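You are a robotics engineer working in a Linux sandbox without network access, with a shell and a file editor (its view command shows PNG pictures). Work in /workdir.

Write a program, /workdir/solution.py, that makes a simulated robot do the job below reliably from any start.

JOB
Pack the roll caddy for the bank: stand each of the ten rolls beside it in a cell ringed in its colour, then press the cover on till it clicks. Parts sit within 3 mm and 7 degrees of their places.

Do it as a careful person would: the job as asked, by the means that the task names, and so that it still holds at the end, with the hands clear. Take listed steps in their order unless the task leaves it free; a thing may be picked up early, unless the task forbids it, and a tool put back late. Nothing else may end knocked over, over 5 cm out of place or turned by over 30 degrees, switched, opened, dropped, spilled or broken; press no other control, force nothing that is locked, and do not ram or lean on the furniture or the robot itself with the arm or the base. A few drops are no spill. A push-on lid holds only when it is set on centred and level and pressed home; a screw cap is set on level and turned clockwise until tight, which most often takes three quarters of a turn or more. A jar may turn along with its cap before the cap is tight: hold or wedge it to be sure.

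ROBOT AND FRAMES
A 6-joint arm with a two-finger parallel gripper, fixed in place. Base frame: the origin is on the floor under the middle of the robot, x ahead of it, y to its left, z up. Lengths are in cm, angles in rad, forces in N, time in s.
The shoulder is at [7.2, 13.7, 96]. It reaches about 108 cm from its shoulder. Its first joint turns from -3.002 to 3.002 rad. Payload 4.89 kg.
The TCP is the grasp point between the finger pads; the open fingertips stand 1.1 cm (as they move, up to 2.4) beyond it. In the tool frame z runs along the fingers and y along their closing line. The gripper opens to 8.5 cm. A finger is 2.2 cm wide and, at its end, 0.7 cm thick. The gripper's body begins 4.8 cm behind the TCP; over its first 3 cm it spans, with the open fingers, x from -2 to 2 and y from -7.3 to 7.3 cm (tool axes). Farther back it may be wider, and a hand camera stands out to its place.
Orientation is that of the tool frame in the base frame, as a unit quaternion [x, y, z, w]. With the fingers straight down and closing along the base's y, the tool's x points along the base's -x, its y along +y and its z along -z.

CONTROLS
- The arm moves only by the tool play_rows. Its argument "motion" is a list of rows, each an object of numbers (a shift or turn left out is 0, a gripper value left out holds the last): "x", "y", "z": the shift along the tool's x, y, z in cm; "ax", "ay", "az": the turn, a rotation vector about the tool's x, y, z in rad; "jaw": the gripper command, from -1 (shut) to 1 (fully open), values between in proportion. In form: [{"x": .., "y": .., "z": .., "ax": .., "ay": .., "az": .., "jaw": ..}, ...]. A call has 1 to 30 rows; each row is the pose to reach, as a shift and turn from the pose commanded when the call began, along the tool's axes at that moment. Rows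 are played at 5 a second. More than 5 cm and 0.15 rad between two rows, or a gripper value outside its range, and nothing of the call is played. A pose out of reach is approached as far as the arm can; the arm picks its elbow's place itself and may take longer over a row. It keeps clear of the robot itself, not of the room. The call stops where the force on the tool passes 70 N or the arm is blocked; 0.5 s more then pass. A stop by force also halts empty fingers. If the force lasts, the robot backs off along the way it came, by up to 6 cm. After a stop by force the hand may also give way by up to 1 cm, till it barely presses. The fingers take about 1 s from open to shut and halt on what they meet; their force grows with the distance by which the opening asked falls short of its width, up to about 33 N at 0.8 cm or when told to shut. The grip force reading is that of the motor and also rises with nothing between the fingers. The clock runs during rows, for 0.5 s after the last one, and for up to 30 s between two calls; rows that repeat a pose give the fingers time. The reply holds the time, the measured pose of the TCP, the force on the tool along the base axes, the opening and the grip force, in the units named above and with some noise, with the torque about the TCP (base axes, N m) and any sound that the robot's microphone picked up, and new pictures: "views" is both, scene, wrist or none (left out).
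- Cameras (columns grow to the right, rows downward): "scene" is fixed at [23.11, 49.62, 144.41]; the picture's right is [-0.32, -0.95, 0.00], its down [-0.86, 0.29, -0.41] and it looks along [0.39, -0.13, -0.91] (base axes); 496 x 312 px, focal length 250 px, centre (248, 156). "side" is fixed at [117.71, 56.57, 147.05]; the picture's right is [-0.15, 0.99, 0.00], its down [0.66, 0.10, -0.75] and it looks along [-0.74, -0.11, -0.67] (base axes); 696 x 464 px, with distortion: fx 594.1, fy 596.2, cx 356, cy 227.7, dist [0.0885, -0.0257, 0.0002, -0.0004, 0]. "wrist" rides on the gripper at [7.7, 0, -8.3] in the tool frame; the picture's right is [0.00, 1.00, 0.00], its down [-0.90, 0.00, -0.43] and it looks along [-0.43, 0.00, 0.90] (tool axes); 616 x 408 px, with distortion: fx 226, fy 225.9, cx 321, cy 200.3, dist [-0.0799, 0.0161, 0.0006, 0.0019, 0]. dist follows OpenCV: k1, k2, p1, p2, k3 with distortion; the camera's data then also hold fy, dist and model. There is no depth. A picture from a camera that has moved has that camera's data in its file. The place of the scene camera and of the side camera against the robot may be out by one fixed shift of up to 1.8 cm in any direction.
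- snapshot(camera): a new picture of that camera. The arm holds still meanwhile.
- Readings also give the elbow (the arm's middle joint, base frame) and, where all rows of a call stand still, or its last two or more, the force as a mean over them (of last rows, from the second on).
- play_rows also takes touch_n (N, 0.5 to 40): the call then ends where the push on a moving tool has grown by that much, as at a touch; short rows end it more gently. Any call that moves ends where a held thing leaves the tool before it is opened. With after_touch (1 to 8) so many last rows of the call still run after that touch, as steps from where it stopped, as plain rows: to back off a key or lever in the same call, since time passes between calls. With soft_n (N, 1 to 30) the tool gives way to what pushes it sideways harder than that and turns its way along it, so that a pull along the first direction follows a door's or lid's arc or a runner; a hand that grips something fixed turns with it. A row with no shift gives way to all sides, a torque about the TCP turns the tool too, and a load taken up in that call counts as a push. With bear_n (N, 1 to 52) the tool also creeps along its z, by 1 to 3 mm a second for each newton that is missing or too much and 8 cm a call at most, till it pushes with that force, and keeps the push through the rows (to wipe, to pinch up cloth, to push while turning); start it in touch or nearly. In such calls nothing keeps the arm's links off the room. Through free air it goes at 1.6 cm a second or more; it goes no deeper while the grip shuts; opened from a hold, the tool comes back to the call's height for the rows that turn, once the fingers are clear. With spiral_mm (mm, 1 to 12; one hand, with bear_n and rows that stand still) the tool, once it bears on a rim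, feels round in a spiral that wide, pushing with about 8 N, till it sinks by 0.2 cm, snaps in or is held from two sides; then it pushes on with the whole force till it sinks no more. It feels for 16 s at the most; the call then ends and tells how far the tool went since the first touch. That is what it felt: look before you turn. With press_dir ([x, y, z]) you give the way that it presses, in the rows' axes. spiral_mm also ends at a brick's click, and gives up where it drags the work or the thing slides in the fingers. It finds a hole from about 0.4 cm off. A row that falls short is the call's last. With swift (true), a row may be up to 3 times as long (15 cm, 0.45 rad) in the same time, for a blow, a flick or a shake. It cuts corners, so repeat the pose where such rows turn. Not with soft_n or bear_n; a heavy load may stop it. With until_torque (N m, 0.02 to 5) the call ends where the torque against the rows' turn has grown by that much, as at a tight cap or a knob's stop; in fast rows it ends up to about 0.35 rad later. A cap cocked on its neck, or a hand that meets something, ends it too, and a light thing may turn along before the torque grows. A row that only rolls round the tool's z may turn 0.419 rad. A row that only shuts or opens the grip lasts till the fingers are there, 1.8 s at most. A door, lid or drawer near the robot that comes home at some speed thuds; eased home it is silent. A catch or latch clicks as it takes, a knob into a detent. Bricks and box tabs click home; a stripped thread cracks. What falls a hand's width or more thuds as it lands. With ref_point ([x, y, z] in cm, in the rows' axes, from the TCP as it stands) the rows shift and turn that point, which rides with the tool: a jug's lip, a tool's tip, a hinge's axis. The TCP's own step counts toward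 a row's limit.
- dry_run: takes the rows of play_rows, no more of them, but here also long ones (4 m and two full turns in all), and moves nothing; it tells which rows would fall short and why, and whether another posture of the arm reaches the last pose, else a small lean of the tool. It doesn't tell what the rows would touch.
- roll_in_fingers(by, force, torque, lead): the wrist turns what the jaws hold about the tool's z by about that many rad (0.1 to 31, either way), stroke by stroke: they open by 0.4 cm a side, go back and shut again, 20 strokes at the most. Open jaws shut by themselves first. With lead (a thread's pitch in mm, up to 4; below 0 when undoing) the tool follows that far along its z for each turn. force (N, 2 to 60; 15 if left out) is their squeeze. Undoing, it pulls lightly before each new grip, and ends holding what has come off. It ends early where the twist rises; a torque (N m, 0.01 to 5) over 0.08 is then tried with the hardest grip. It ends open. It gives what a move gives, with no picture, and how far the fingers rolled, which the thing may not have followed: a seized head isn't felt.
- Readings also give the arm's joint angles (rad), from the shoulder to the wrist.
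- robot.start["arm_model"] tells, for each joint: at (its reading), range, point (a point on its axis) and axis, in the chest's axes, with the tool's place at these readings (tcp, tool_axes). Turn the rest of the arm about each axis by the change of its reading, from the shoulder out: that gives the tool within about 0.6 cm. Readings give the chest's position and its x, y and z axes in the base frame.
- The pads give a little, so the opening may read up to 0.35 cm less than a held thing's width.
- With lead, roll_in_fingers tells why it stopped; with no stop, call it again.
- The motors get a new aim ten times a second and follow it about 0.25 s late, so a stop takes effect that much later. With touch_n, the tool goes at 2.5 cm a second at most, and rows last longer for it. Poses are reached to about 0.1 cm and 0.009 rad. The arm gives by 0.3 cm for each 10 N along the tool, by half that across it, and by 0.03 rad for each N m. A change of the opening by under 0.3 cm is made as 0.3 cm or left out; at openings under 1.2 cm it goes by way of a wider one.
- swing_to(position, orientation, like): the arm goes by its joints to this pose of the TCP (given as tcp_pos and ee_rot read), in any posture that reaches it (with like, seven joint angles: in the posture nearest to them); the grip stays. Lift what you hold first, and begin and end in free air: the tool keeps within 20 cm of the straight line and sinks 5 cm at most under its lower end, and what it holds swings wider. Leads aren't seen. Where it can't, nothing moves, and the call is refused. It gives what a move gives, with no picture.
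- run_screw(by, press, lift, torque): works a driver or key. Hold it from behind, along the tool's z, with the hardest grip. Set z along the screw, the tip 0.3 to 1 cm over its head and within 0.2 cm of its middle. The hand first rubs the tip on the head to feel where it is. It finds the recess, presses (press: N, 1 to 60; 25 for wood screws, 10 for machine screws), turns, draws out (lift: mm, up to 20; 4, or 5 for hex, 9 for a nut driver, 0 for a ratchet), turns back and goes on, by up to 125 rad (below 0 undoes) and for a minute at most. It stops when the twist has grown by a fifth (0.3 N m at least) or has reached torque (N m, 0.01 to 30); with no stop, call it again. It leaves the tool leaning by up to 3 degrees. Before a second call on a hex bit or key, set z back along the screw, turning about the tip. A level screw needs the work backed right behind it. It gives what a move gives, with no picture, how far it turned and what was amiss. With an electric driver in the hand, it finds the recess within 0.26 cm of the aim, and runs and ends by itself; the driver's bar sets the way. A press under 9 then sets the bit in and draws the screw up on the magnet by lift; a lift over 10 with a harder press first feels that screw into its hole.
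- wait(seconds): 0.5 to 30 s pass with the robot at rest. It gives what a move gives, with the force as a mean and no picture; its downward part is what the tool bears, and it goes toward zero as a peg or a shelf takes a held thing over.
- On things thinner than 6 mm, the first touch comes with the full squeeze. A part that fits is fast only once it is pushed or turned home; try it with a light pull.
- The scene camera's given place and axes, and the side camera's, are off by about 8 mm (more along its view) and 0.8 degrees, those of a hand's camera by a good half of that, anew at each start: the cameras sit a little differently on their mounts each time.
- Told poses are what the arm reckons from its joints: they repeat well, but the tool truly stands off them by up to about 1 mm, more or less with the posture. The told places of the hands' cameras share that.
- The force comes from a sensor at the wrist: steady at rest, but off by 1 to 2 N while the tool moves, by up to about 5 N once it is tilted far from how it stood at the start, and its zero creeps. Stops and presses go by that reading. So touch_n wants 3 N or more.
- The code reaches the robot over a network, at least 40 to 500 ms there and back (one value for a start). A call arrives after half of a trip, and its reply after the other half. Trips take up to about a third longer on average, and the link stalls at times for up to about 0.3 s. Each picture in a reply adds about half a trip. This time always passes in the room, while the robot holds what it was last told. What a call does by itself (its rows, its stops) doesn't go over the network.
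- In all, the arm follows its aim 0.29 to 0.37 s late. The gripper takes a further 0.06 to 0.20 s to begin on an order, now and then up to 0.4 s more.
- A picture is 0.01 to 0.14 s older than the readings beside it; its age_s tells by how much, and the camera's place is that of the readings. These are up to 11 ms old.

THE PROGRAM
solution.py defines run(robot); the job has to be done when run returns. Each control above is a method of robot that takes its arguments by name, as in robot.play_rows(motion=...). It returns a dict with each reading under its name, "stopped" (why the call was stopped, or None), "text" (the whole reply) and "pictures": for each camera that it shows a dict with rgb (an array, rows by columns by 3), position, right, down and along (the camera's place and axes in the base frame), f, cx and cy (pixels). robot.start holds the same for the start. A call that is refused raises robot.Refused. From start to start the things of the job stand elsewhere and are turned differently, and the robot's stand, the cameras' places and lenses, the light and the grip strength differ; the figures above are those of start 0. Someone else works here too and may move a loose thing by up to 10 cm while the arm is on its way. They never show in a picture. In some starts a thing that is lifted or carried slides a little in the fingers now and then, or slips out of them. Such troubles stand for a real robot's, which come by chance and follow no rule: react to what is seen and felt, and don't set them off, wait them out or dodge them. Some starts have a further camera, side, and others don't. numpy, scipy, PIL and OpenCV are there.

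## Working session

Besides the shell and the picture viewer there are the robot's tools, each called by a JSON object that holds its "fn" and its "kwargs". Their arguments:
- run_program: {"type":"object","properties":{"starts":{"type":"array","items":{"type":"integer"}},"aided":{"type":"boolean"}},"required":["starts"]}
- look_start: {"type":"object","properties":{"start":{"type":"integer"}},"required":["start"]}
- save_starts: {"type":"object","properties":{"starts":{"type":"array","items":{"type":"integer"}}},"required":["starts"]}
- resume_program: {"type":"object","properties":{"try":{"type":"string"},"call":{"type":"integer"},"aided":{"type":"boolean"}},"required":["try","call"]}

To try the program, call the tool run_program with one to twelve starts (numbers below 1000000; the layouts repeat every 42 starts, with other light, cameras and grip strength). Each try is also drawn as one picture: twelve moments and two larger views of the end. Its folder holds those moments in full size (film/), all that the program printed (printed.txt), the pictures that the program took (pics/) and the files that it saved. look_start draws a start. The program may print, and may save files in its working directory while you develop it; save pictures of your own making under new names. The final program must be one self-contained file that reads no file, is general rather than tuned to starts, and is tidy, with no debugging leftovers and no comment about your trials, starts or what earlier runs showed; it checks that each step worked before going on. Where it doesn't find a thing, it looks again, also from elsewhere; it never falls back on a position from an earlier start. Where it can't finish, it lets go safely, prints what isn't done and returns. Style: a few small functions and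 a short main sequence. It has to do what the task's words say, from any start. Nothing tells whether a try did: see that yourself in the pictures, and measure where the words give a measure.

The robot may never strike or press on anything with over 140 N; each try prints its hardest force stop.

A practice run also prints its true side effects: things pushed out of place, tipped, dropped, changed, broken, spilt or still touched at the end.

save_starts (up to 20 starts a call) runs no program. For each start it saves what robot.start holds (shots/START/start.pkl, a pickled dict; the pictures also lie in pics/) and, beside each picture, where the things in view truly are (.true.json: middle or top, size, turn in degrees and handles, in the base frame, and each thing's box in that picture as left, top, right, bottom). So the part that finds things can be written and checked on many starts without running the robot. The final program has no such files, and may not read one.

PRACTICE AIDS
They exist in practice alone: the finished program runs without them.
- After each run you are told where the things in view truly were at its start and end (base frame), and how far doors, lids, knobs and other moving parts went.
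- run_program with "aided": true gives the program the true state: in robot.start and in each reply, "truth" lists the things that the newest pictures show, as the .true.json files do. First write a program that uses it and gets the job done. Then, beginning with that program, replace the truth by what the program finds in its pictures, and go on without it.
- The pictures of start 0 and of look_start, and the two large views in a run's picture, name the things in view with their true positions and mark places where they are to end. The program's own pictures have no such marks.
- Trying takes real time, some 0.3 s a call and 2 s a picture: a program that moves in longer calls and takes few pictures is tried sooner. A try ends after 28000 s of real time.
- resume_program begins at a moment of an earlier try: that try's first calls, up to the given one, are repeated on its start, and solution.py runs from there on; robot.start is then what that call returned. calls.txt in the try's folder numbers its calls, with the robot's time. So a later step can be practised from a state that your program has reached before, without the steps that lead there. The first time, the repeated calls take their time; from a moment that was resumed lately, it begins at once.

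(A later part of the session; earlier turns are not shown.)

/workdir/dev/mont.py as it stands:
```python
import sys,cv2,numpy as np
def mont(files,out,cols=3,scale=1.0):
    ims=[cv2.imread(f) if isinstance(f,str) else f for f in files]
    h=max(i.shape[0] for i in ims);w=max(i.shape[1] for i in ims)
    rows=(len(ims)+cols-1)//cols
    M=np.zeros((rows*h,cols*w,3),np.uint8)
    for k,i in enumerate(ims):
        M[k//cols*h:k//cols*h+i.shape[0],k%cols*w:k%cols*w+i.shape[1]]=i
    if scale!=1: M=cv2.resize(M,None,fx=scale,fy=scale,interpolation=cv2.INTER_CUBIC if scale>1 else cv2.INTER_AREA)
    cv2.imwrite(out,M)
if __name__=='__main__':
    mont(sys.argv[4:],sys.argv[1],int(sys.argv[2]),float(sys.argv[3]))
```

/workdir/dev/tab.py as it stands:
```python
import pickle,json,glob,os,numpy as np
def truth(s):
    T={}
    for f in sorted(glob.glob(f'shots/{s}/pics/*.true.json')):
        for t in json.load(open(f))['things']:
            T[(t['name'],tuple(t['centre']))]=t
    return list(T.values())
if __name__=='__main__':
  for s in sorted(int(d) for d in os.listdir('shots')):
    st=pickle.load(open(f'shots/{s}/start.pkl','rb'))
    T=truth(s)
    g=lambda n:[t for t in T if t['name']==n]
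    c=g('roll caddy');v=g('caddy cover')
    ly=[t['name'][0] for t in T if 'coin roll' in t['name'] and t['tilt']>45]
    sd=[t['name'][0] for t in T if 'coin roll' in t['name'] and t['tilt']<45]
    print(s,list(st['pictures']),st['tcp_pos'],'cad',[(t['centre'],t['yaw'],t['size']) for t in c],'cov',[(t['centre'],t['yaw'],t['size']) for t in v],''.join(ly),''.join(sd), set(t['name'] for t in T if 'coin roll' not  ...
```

View /tmp/a.png

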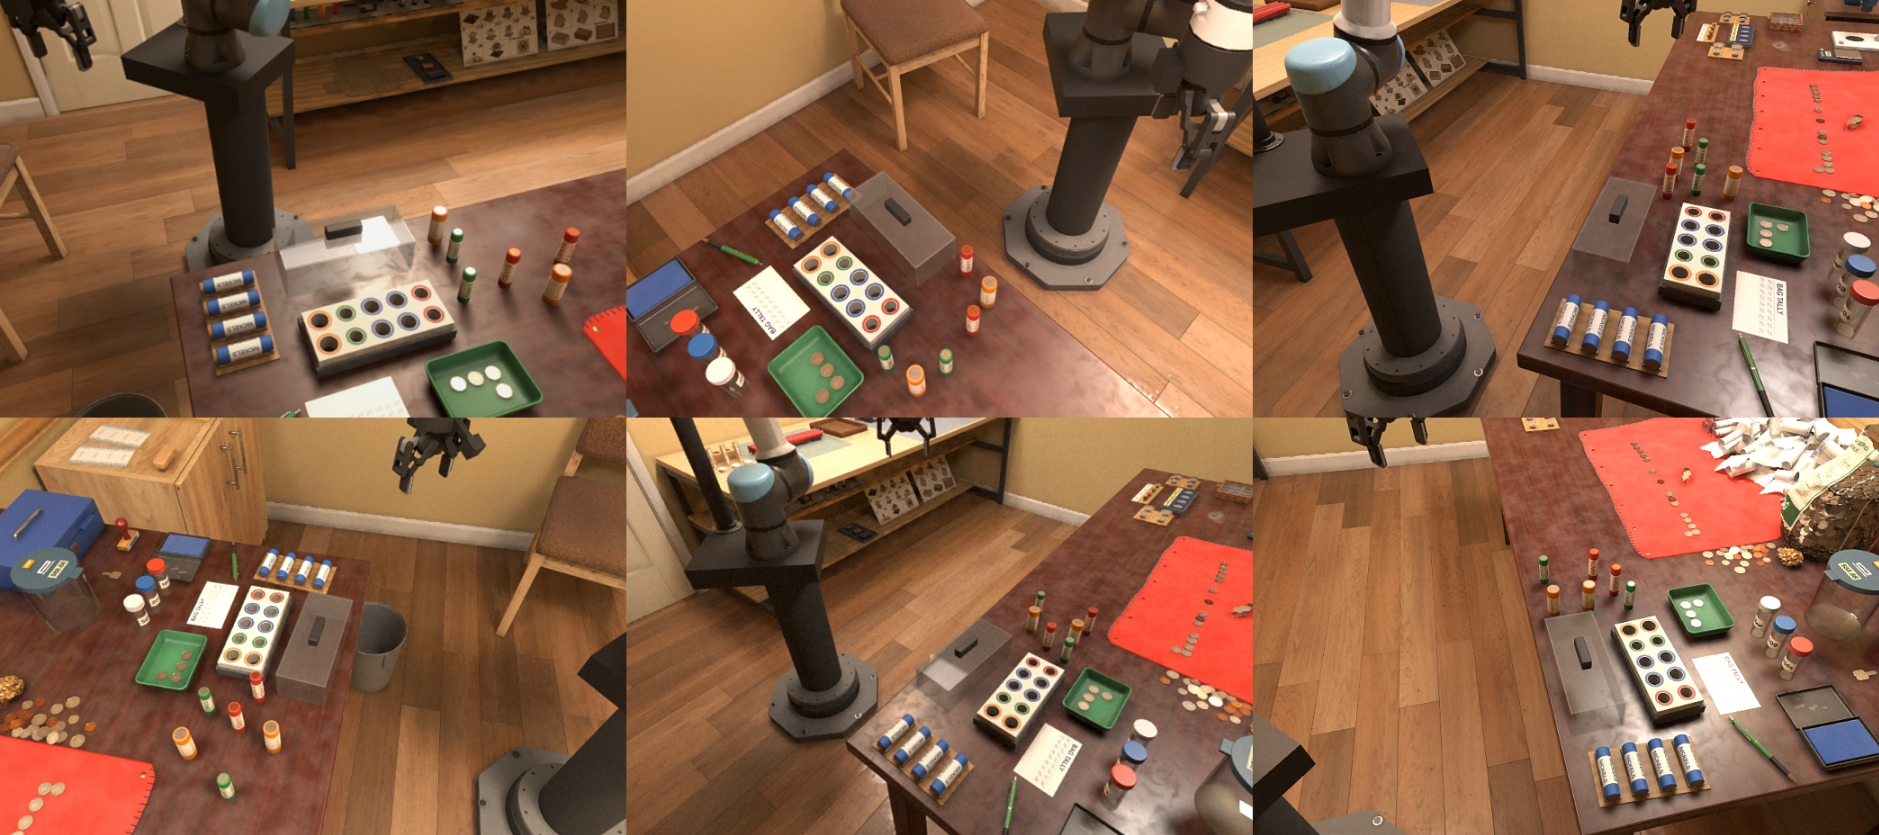

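View /tmp/b.png

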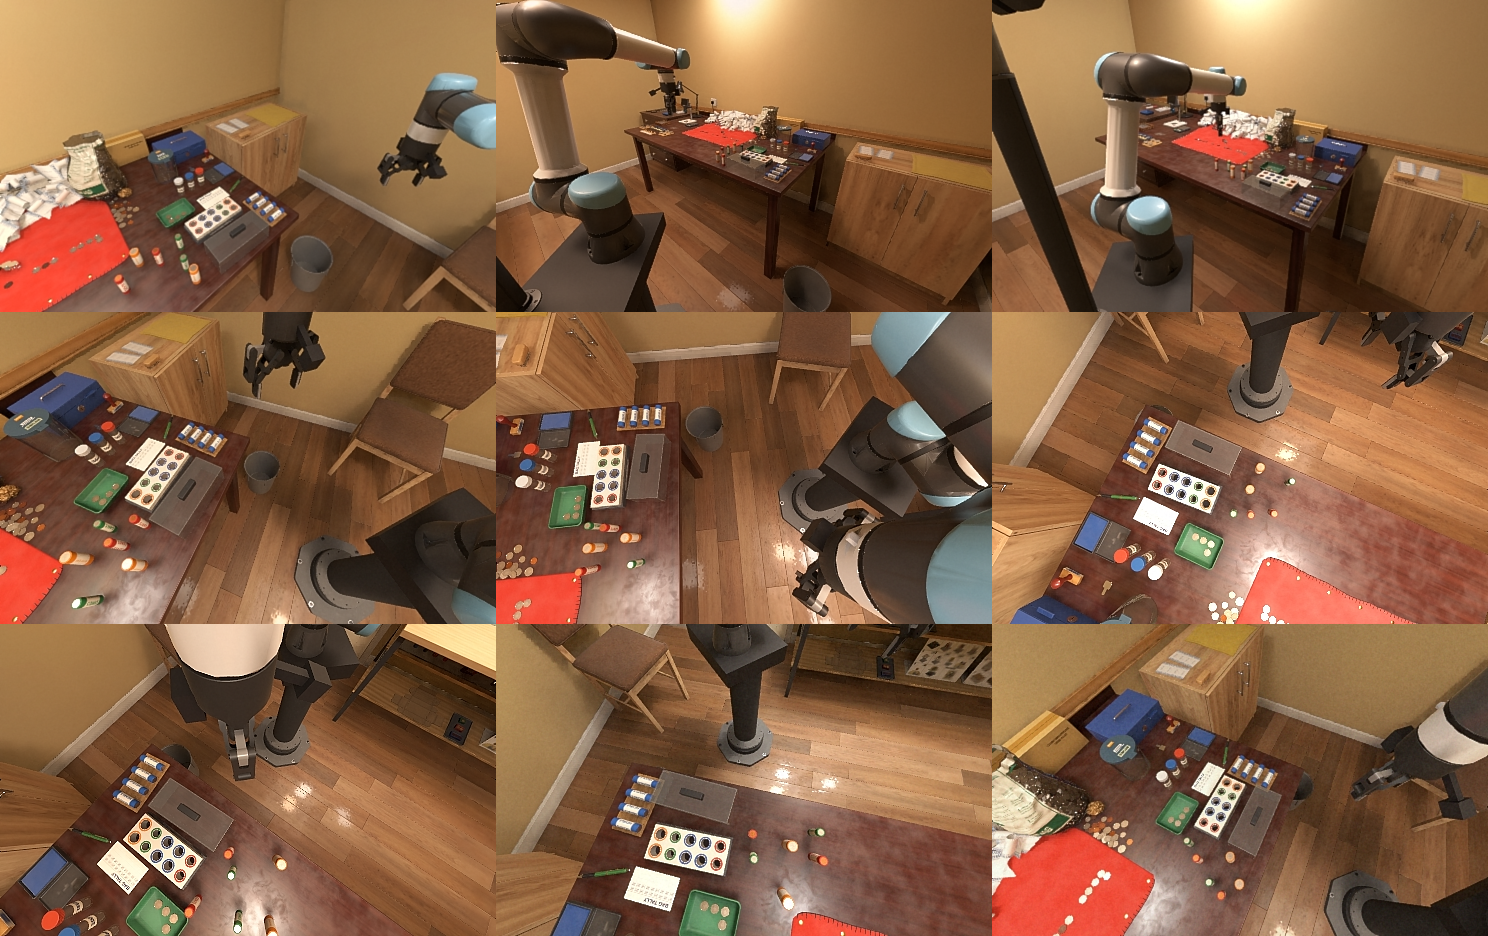

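```bash
cd /workdir; python3 - <<'E'
import pickle,os,sys,numpy as np
sys.path.insert(0,'dev')
from tab import truth
import matplotlib
E
python3 - <<'E'
import pickle,os,sys,numpy as np,cv2
sys.path.insert(0,'/workdir/dev')
os.chdir('/workdir')
from tab import truth
from mont import mont
ims=[]
u=np.array([1,-1])/2**.5; v=np.array([1,1])/2**.5
col={'r':(0,0,255),'g':(0,160,0),'b':(255,0,0),'o':(0,150,255)}
for s in range(42):
    T=truth(s)
    c=np.array([t for t in T if t['name']=='roll caddy'][0]['centre'][:2])
    im=np.full((200,330,3),255,np.uint8)
    P=lambda p:(int(200+5*(np.array(p[:2])-c)@u),int(90-5*(np.array(p[:2])-c)@v))
    st=[np.array(t['centre'][:2]) for t in T if 'coin roll' in t['name'] and t['tilt']<45]
    ly=[t for t in T if 'coin roll' in t['name'] and t['tilt']>45]
    md=min(np.linalg.norm(a-b) for i,a in enumerate(st) for b in st[:i])
    lc=np.mean([t['centre'][:2] for t in ly],0)
    print(s,'caddy uv',np.round([c@u,c@v],1),'mindist %.1f'%md,'rack',np.round([(lc-c)@u,(lc-c)@v],1),[t['yaw'] for t in ly],'maxr %.1f'%max(np.linalg.norm(t['centre'][:2]) for t in T if 'roll' in t['name']), 'minr %.1f'%min(np.linalg.norm(t['centre'][:2]) for t in T if 'roll' in t['name']))
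    for t in T:
        if 'coin roll' in t['name'] and t['tilt']<45: cv2.circle(im,P(t['centre']),int(t['size'][0]*2.5),col[t['name'][0]],-1)
        else:
            a=np.radians(t['yaw']);e=np.array([np.cos(a),np.sin(a)]);n=np.array([-e[1],e[0]])
            L,W=t['size'][:2]
            if 'coin roll' in t['name']: L,W=2.2,8
            pts=np.array([P(np.array(t['centre'][:2])+i*L/2*e+j*W/2*n) for i,j in((1,1),(1,-1),(-1,-1),(-1,1))])
            cv2.polylines(im,[pts],True,(0,0,0))
    cv2.putText(im,str(s),(5,15),0,.5,(0,0,0)); im[-1]=0; im[:,-1]=0
    ims.append(im)
mont(ims,'/tmp/a.png',6)
E
```

```text
0 caddy uv [-9.1 92.2] mindist 4.3 rack [20.8 -6.9] [-133.0, -133.0, -133.0, -133.0] maxr 99.2 minr 79.6
1 caddy uv [-14.1  76.9] mindist 4.9 rack [18.  -6.3] [-130.0, -130.0, -130.0, -130.0] maxr 88.1 minr 64.1
2 caddy uv [-3.3 91.2] mindist 5.2 rack [19.4 -8.9] [-136.0, -136.0, -136.0, -136.0] maxr 99.4 minr 77.3
3 caddy uv [-6.1 91.2] mindist 5.7 rack [22.6 -8.1] [-123.0, -123.0, -123.0, -123.0] maxr 96.7 minr 78.4
4 caddy uv [-14.   87.3] mindist 6.0 rack [ 20.2 -10. ] [-146.0, -146.0, -146.0, -146.0] maxr 98.2 minr 71.0
5 caddy uv [-0.4 86.7] mindist 5.4 rack [20.5 -6.5] [-133.0, -133.0, -133.0, -133.0] maxr 92.0 minr 70.0
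6 caddy uv [ 6.8 76.9] mindist 6.1 rack [ 20.8 -10. ] [-132.0, -132.0, -132.0, -132.0] maxr 81.9 minr 66.5
7 caddy uv [ 2.  76.2] mindist 6.1 rack [ 18. -10.] [-135.0, -135.0, -135.0, -135.0] maxr 83.7 minr 60.0
8 caddy uv [-2.6 85.6] mindist 6.8 rack [19.5 -3.7] [-141.0, -141.0, -141.0, -141.0] maxr 94.8 minr 77.1
9 caddy uv [ 5.9 92.2] mindist 5.1 rack [22.4 -8.3] [-137.0, -137.0, -137.0, -137.0] maxr 97.1 minr 82.2
10 caddy uv [-4.  77.2] mindist 4.9 rack [18.6 -7.3] [-140.0, -140.0, -140.0, -140.0] maxr 83.6 minr 64.1
11 caddy uv [-14.   92.2] mindist 5.5 rack [19.1 -8.8] [-144.0, -144.0, -144.0, -144.0] maxr 101.5 minr 77.0
12 caddy uv [-1.2 80.5] mindist 5.1 rack [18.6 -7.8] [-138.0, -138.0, -138.0, -138.0] maxr 83.1 minr 68.3
13 caddy uv [-2.9 91.4] mindist 5.0 rack [20.3 -9.8] [-127.0, -127.0, -127.0, -127.0] maxr 97.7 minr 77.2
14 caddy uv [-3.  80.7] mindist 5.7 rack [19.4 -8.3] [-137.0, -137.0, -137.0, -137.0] maxr 90.7 minr 67.7
15 caddy uv [ 1.  92.2] mindist 4.8 rack [17.7 -4.1] [-137.0, -137.0, -137.0, -137.0] maxr 96.6 minr 77.8
16 caddy uv [-4.2 87.1] mindist 5.3 rack [19.5 -5.9] [-148.0, -148.0, -148.0, -148.0] maxr 94.0 minr 75.9
17 caddy uv [ 1.  92.2] mindist 4.7 rack [19.4 -5.2] [-152.0, -152.0, -152.0, -152.0] maxr 98.5 minr 75.7
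18 caddy uv [-15.8  91.1] mindist 4.8 rack [23.8 -7.2] [-136.0, -136.0, -136.0, -136.0] maxr 103.4 minr 77.8
19 caddy uv [-9.5 81.2] mindist 5.7 rack [19.7 -9.4] [-131.0, -131.0, -131.0, -131.0] maxr 88.8 minr 66.1
20 caddy uv [ 1.8 91.1] mindist 6.3 rack [19.1 -7.7] [-130.0, -130.0, -130.0, -130.0] maxr 95.4 minr 79.8
21 caddy uv [-9.  87.2] mindist 6.2 rack [20.3 -8.7] [-132.0, -132.0, -132.0, -132.0] maxr 96.3 minr 72.9
22 caddy uv [ 3.3 81.6] mindist 4.5 rack [18.  -7.5] [-135.0, -135.0, -135.0, -135.0] maxr 83.9 minr 70.7
23 caddy uv [-13.9  86.3] mindist 4.4 rack [19.5 -7. ] [-130.0, -130.0, -130.0, -130.0] maxr 96.2 minr 73.0
24 caddy uv [ 0.9 76.4] mindist 6.9 rack [20.3 -9.8] [-143.0, -143.0, -143.0, -143.0] maxr 81.0 minr 63.5
25 caddy uv [ 3.4 86.7] mindist 6.0 rack [18.5 -3.9] [-127.0, -127.0, -127.0, -127.0] maxr 93.9 minr 75.9
26 caddy uv [-14.1  81.3] mindist 5.9 rack [20.6 -8.2] [-127.0, -127.0, -127.0, -127.0] maxr 90.5 minr 67.0
27 caddy uv [-9.1 77.2] mindist 5.1 rack [ 18.7 -10.1] [-127.0, -127.0, -127.0, -127.0] maxr 86.0 minr 61.4
28 caddy uv [ 6.  77.1] mindist 5.4 rack [19.6 -7.8] [-150.0, -150.0, -150.0, -150.0] maxr 80.5 minr 63.4
29 caddy uv [ 6.1 81.3] mindist 4.7 rack [21.6 -9.4] [-136.0, -136.0, -136.0, -136.0] maxr 87.0 minr 67.4
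30 caddy uv [-14.1  81. ] mindist 4.4 rack [18.1 -6.3] [-131.0, -131.0, -131.0, -131.0] maxr 91.8 minr 68.2
31 caddy uv [-14.1  86.7] mindist 5.6 rack [19.6 -6.6] [-137.0, -137.0, -137.0, -137.0] maxr 95.4 minr 73.7
32 caddy uv [ 6.  82.2] mindist 4.9 rack [22.2 -6. ] [-131.0, -131.0, -131.0, -131.0] maxr 87.3 minr 67.2
33 caddy uv [-13.6  80.8] mindist 5.4 rack [18.  -2.8] [-135.0, -135.0, -135.0, -135.0] maxr 94.2 minr 71.6
34 caddy uv [-13.8  80.7] mindist 6.7 rack [18.8 -7.3] [-126.0, -126.0, -126.0, -126.0] maxr 95.3 minr 67.1
35 caddy uv [-4.5 75.4] mindist 4.8 rack [20.4 -6.3] [-132.0, -132.0, -132.0, -132.0] maxr 83.3 minr 64.6
36 caddy uv [-12.3  90.9] mindist 5.0 rack [20.3 -8.3] [-133.0, -133.0, -133.0, -133.0] maxr 95.8 minr 76.5
37 caddy uv [-1.9 84.4] mindist 5.8 rack [20.  -8.4] [-131.0, -131.0, -131.0, -131.0] maxr 93.1 minr 71.8
38 caddy uv [-4.  77.1] mindist 5.6 rack [19.2 -8.8] [-123.0, -123.0, -123.0, -123.0] maxr 80.3 minr 64.1
39 caddy uv [-9.1 77.2] mindist 5.5 rack [20.4 -6.2] [-137.0, -137.0, -137.0, -137.0] maxr 79.2 minr 65.0
40 caddy uv [-5.4 81.3] mindist 4.5 rack [23.2 -5.2] [-132.0, -132.0, -132.0, -132.0] maxr 91.2 minr 71.9
41 caddy uv [ 6.9 90.7] mindist 4.9 rack [19.5 -6.5] [-121.0, -121.0, -121.0, -121.0] maxr 96.3 minr 79.4Traceback (most recent call last):
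  File "<stdin>", line 4, in <module>
ModuleNotFoundError: No module named 'matplotlib'
```

View /tmp/a.png

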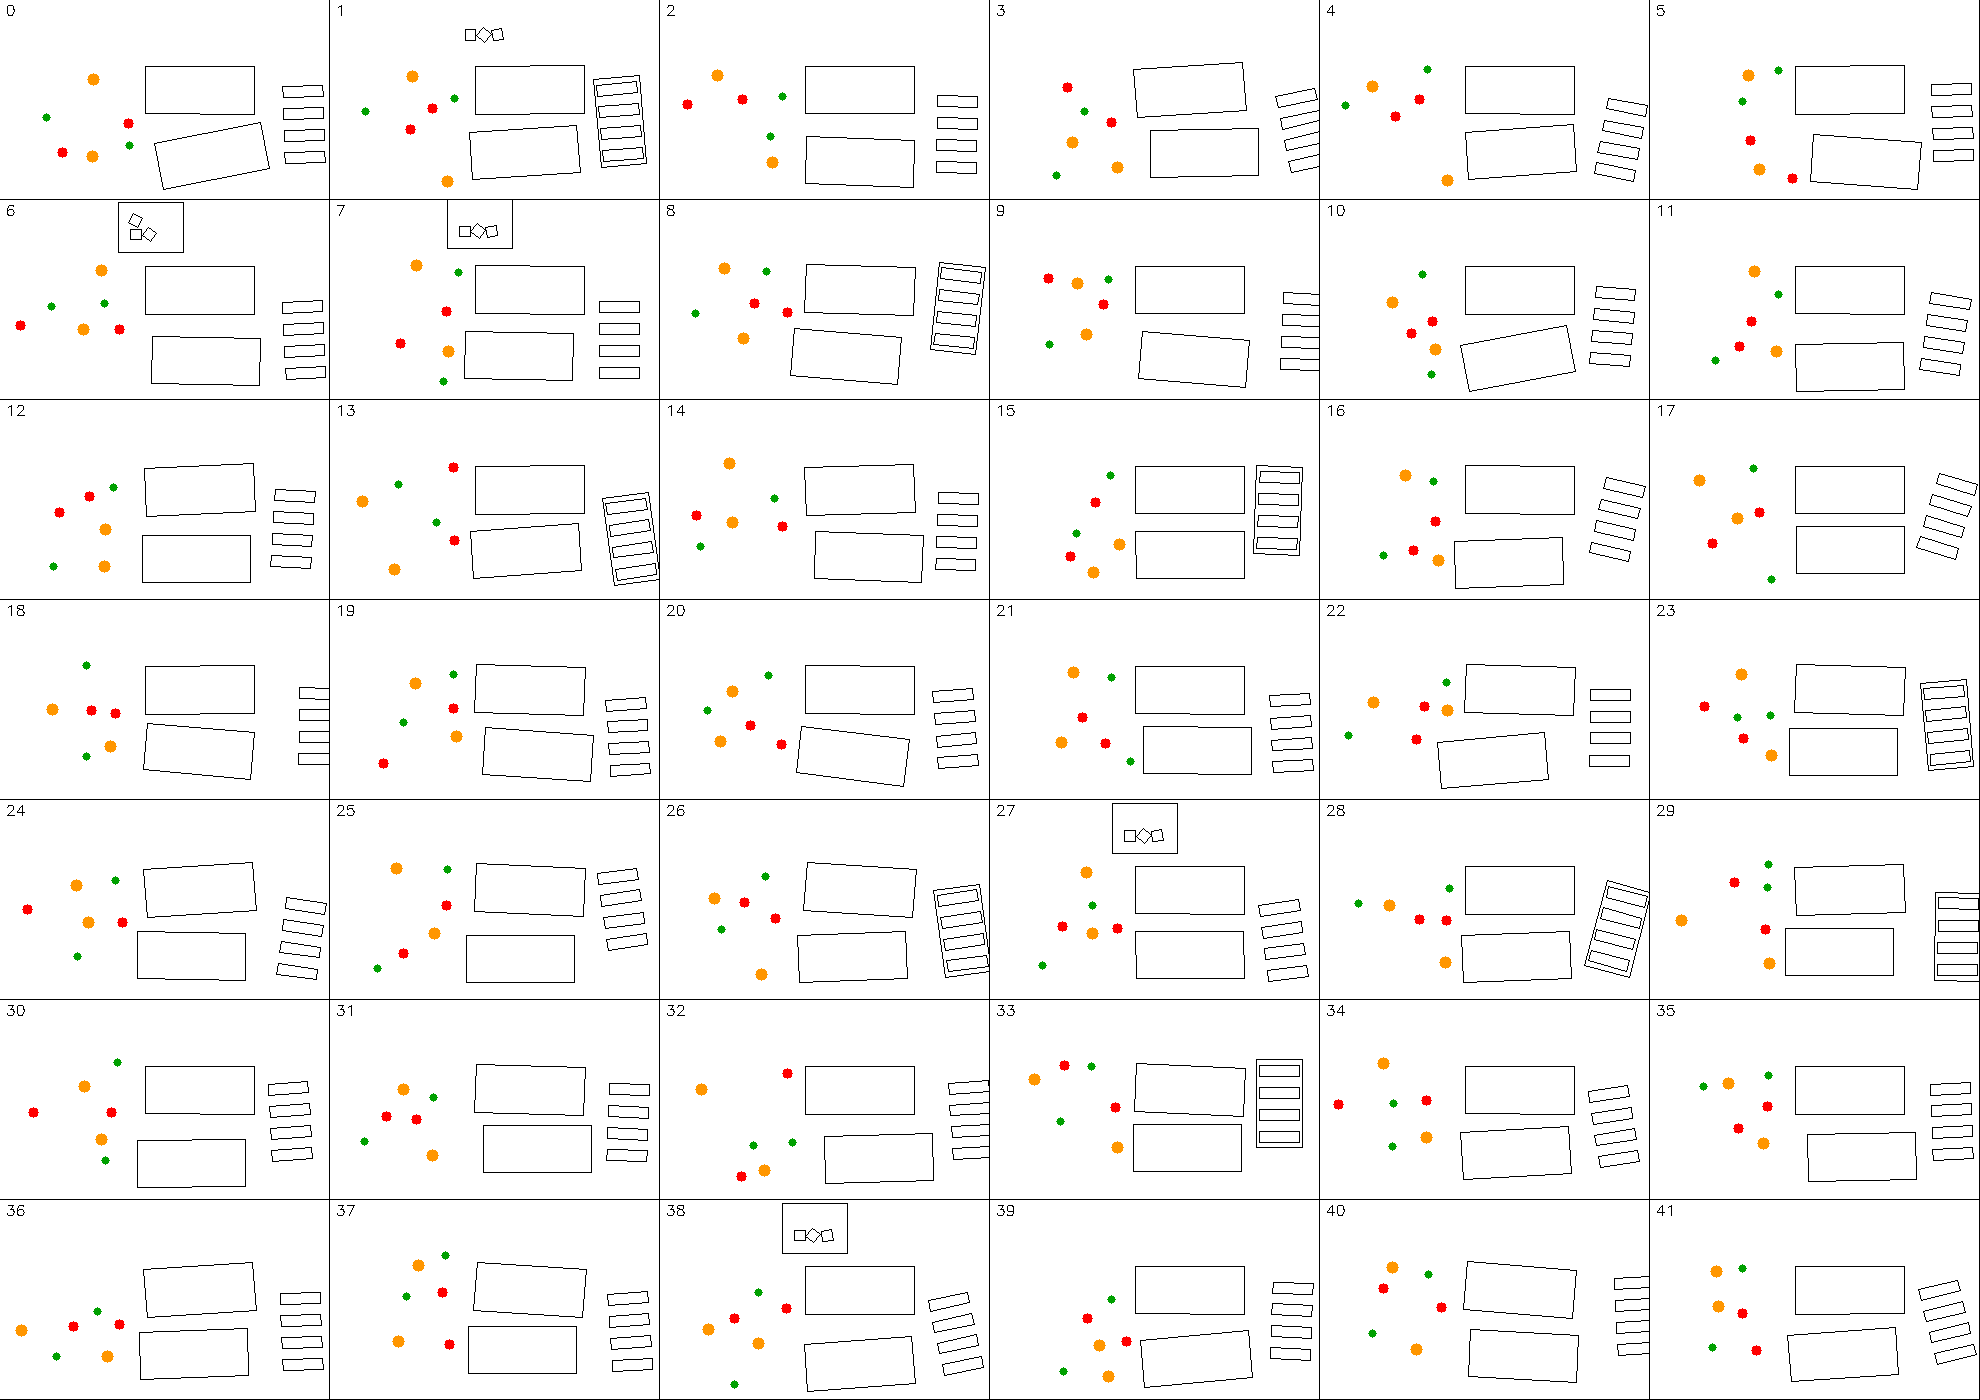

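```bash
cd /workdir; cat > dev/base.py <<'E'
import numpy as np, pickle, cv2
from scipy.spatial.transform import Rotation as Rot
UP=np.array([0,0,1.])
def frame(psi,tau):
    h=np.array([np.cos(psi),np.sin(psi),0])
    x=np.cos(tau)*h+np.sin(tau)*UP; z=np.sin(tau)*h-np.cos(tau)*UP
    return np.column_stack([x,np.cross(z,x),z])
class Arm:
    def __init__(s,robot):
        s.r=robot; s.last=robot.start; s.log=[]
        s.psi=np.pi; s.tau=0
    @property
    def p(s): return np.array(s.last['tcp_pos'])
    @property
    def R(s): return Rot.from_quat(s.last['ee_rot']).as_matrix()
    def rows(s,poses,jaw=None):
        out=[]
        for p,R in poses:
            d=s.R.T@(p-s.p); a=Rot.from_matrix(s.R.T@R).as_rotvec()
            r=dict(zip(('x','y','z','ax','ay','az'),map(float,[*d,*a])))
            if jaw is not None: r['jaw']=jaw
            out.append(r)
        return out
    def go(s,p,psi=None,tau=None,step=4,jaw=None,**k):
        psi=s.psi if psi is None else psi; tau=s.tau if tau is None else tau
        p=np.array(p,float)
        n=int(max(np.linalg.norm(p-s.p)/step,np.hypot(psi-s.psi,tau-s.tau)/.13))+1
        p0=s.p
        P=[(p0+(p-p0)*t,frame(s.psi+(psi-s.psi)*t,s.tau+(tau-s.tau)*t)) for t in np.arange(1,n+1)/n]
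        P+=[P[-1]]
        for i in range(0,len(P),18):
            s.last=s.r.play_rows(motion=s.rows(P[i:i+18],jaw),**k)
            if s.last['stopped']: print('stopped',s.last['stopped']); break
        s.psi,s.tau=psi,tau
        print('go',np.round(p,2),np.round(s.p-p,2),np.round(Rot.from_matrix(s.R.T@frame(psi,tau)).as_rotvec(),4),s.last['joint angles'],s.last['contact_force'],s.last['opening'],s.last['clock'])
        return s.last
    def snap(s,name='',cam='wrist'):
        r=s.r.snapshot(camera=cam)
        s.log.append((name,r,s.last))
        pickle.dump(s.log,open('log.pkl','wb'))
        return r
E
cat dev/base.py > solution.py; cat >> solution.py <<'E'
def run(robot):
    import os
    print(os.getcwd(), os.path.exists('/workdir/dev'))
    T=robot.start['truth']
    g=lambda n:[t for t in T if t['name']==n]
    c=np.array(g('roll caddy')[0]['centre']); cv=np.array(g('caddy cover')[0]['centre'])
    bl=np.mean([t['centre'] for t in g('blue coin roll')],0)
    a=Arm(robot); rad=np.radians
    def view(target,dist,psi,tau,name):
        R=frame(psi,tau); along=R@np.array([-.43,0,.903])
        p=target-along*dist-R@np.array([7.7,0,-8.3])
        a.go(p,psi,tau); r=a.snap(name); return r
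    r=view(c,45,rad(225),0,'far'); print(r['text'], r.keys()); print(a.last['text'])
    view(c,25,rad(225),0,'near')
    view(c,21,rad(225),rad(25),'top')
    view(cv,24,rad(225),rad(25),'cover')
    view(cv,26,rad(135),rad(0),'cover2')
    view(bl,22,rad(135),rad(25),'blue')
    st=np.mean([t['centre'] for t in T if 'coin roll' in t['name'] and t['tilt']<45],0)
    view(st,26,rad(135),rad(25),'stand')
    view(st,26,rad(80),rad(25),'stand2')
    view(c,24,rad(70),rad(25),'top2')
    a.go(a.p,jaw=-.3); a.go(a.p); a.snap('jaw'); a.snap('side','side')
    view(c,30,rad(225),rad(-15),'low')
E
```

```text
(no output)
```

{"fn": "run_program", "kwargs": {"starts": [1], "aided": true}}

```text
start 1: the program ran to its end; ended at 34 s after 25 calls; force stops 0; side effects: none; picture: runs/005_start1/film.png
truly, at the start (base frame, cm): roll caddy middle [44.4, 64.4, 77.8], turned -44.0 degrees; red coin roll middle [21.9, 75.8, 79.9], turned -16.0 degrees; red coin roll middle [28.0, 75.7, 79.9], turned -19.0 degrees; blue coin roll middle [56.9, 52.2, 77.5], turned -130.0 degrees; blue coin roll middle [54.1, 48.9, 77.5], turned -130.0 degrees; blue coin roll middle [51.3, 45.5, 77.5], turned -130.0 degrees; blue coin roll middle [48.4, 42.1, 77.5], turned -130.0 degrees; green coin roll middle [18.1, 84.5, 79.4], turned -57.0 degrees; green coin roll middle [32.5, 73.8, 79.4], turned 29.0 degrees; orange coin roll middle [19.7, 63.1, 79.6], turned 99.0 degrees; orange coin roll middle [29.7, 82.9, 79.6], turned -55.0 degrees; caddy cover middle [34.8, 56.3, 80.6], turned -41.0 degrees; roll rest middle [52.7, 47.2, 76.4], turned -40.0 degrees; nickel middle [47.6, 76.8, 76.5], turned 55.0 degrees; nickel middle [45.7, 78.7, 76.5], turned 5.0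 degrees; nickel middle [43.8, 80.6, 76.5], turned -45.0 degrees
truly, at the end (base frame, cm): roll caddy middle [44.4, 64.4, 77.8], turned -44.0 degrees; red coin roll middle [21.9, 75.8, 79.9], turned -16.0 degrees; red coin roll middle [28.0, 75.7, 79.9], turned -19.0 degrees; blue coin roll middle [56.9, 52.2, 77.5], turned -130.0 degrees; blue coin roll middle [54.1, 48.9, 77.5], turned -130.0 degrees; blue coin roll middle [51.3, 45.5, 77.5], turned -130.0 degrees; blue coin roll middle [48.4, 42.1, 77.5], turned -130.0 degrees; green coin roll middle [18.1, 84.5, 79.4], turned -57.0 degrees; green coin roll middle [32.5, 73.8, 79.4], turned 29.0 degrees; orange coin roll middle [19.7, 63.1, 79.6], turned 99.0 degrees; orange coin roll middle [29.7, 82.9, 79.6], turned -55.0 degrees; caddy cover middle [34.8, 56.3, 80.6], turned -41.0 degrees; roll rest middle [52.7, 47.2, 76.4], turned -40.0 degrees; nickel middle [47.6, 76.8, 76.5], turned 55.0 degrees; index card middle [57.6, 66.1, 76.0], turned -45.0 degrees; nickel middle [45.7, 78.7, 76.5], turned 5.0 degrees
/workdir/runs/005_start1 True
go [ 36.16  56.16 110.14] [-0.    0.01 -0.04] [ 0.0018  0.0008 -0.0014] [0.866, 0.314, 0.0, 1.311, 1.627, 1.569, 0.082] [-0.5, -0.4, -0.1] 8.51 2.4
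taken dict_keys(['stopped', 'text', 'taken', 'truth', 'pictures'])
clock: 2.4
tcp_pos: [36.16, 56.17, 110.1]
ee_rot: [-0.382, 0.924, 0.001, 0.0]
contact_force: [-0.5, -0.4, -0.1]
ft_torque: [0.04, -0.05, 0.0]
opening: 8.51
grasp_force: 0.1
joint angles: [0.866, 0.314, 0.0, 1.311, 1.627, 1.569, 0.082]
elbow: [13.99, 10.5, 136.4]
joints allow a turn about the tool's z of: [2.967, -3.142]
chest position: [0.01, -0.0, 96.02]
chest axes: [[1.0, 0.0, 0.0], [0.0, 1.0, 0.0], [0.0, 0.0, 1.0]]
go [42.24 62.24 92.08] [ 0.01 -0.03  0.05] [ 0.0018  0.0008 -0.0014] [0.855, 0.609, 0.0, 1.344, 1.953, 1.569, 0.072] [0.0, 0.1, 0.5] 8.51 4.6
go [46.73 66.73 88.03] [ 0.04 -0.06 -0.04] [-0.0054 -0.0025 -0.0024] [0.843, 1.157, 0.0, 0.386, 1.107, 1.552, 0.054] [-0.1, 0.2, 2.2] 8.51 6.6
go [37.12 58.62 93.83] [-0.03 -0.06  0.  ] [ 0.0039 -0.0004  0.0016] [0.866, 0.707, 0.0, 1.08, 1.353, 1.534, 0.07] [-0.2, 0.3, 1.3] 8.51 8.6
go [32.34 58.76 95.78] [ 0.07  0.05 -0.01] [-0.0018  0.0008  0.004 ] [0.939, 0.408, 0.0, 1.555, 1.962, 1.571, 1.721] [0.0, -0.4, 0.4] 8.51 12.5
go [55.   44.85 88.73] [-0.05 -0.07 -0.01] [ 0.0018 -0.001   0.0016] [0.389, 0.557, 0.0, 1.539, 1.92, 1.169, 1.138] [0.2, -0.1, -0.5] 8.51 15.1
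go [27.29 73.66 94.86] [ 0.05  0.14 -0.05] [0.0002 0.0018 0.0039] [0.979, 0.625, 0.0, 1.328, 2.042, 1.145, 1.782] [0.2, -0.4, -0.3] 8.51 18.5
go [24.42 72.76 94.86] [ 0.   -0.06  0.02] [ 0.0026 -0.0047 -0.0049] [1.103, 0.51, 0.0, 1.607, 2.543, 1.45, 2.88] [0.3, 0.2, -0.8] 8.51 21.3
go [43.28 61.32 91.03] [ 0.   -0.03  0.  ] [-0.0023  0.0039 -0.0008] [0.773, 0.497, 0.0, 1.738, 2.63, 1.386, 2.731] [0.3, 0.1, -0.6] 8.51 23.7
go [43.28 61.29 91.03] [-0.02  0.02  0.02] [-0.0023  0.0039 -0.0008] [0.773, 0.497, 0.0, 1.738, 2.63, 1.388, 2.731] [0.6, 0.0, -0.7] 2.95 25.8
go [43.26 61.31 91.05] [ 0.04  0.05 -0.02] [0.007  0.0009 0.0013] [0.775, 0.497, 0.0, 1.74, 2.639, 1.393, 2.731] [0.5, 0.0, -1.1] 2.95 27.1
go [37.41 57.41 94.6 ] [-0.01 -0.02 -0.03] [-0.0013  0.0045  0.0039] [0.873, 0.354, 0.0, 1.768, 2.388, 1.593, 0.079] [0.0, 0.0, -0.6] 2.95 33.7
```

```bash
cd /workdir; ls -R runs/005_start1 | head -60; cat runs/005_start1/calls.txt | head -8; python3 - <<'E'
import pickle,cv2,sys
sys.path.insert(0,'dev')
from mont import mont
L=pickle.load(open('runs/005_start1/log.pkl','rb'))
print(L[0][1]['taken'],{k:v for k,v in L[0][1]['pictures']['wrist'].items() if k!='rgb'})
print(L[0][2].keys())
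ims=[list(r['pictures'].values())[0]['rgb'][...,::-1] for n,r,l in L]
mont(ims[:9],'/tmp/a.png',3)
mont([ims[2][60:300,120:520],ims[3][60:300,120:520]],'/tmp/b.png',1,3)
E
```

```text
runs/005_start1:
calls.txt
film
film.png
log.pkl
pics
printed.txt
solution.py

runs/005_start1/film:
00_0s.png
01_7s.png
02_7s.png
03_12s.png
04_12s.png
05_18s.png
06_18s.png
07_24s.png
08_24s.png
09_32s.png
10_32s.png
11_34s.png

runs/005_start1/pics:
000_scene.json
000_scene.png
000_side.json
000_side.png
000_wrist.json
000_wrist.png
002_wrist.json
002_wrist.png
004_wrist.json
004_wrist.png
007_wrist.json
007_wrist.png
009_wrist.json
009_wrist.png
012_wrist.json
012_wrist.png
014_wrist.json
014_wrist.png
017_wrist.json
017_wrist.png
019_wrist.json
019_wrist.png
022_wrist.json
022_wrist.png
025_wrist.json
025_wrist.png
026_side.json
026_side.png
030_wrist.json
030_wrist.png
1 2.4 s play_rows
2 2.5 s snapshot
3 4.6 s play_rows
4 4.7 s snapshot
5 6.6 s play_rows
6 6.8 s snapshot
7 8.6 s play_rows
8 8.8 s snapshot
 {'position': array([ 30.71,  50.77, 118.35]), 'right': array([-0.7056,  0.7086,  0.0008]), 'down': array([0.6396, 0.6364, 0.4312]), 'along': array([ 0.305 ,  0.3047, -0.9023]), 'f': 226.0, 'cx': 321.0, 'cy': 200.3, 'fy': 225.9, 'dist': array([-0.0799,  0.0161,  0.0006,  0.0019,  0.    ]), 'model': 'radial', 'age_s': 0.043}
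dict_keys(['stopped', 'text', 'clock', 'tcp_pos', 'ee_rot', 'contact_force', 'ft_torque', 'opening', 'grasp_force', 'joint angles', 'elbow', "joints allow a turn about the tool's z of", 'chest position', 'chest axes', 'truth', 'pictures'])
```

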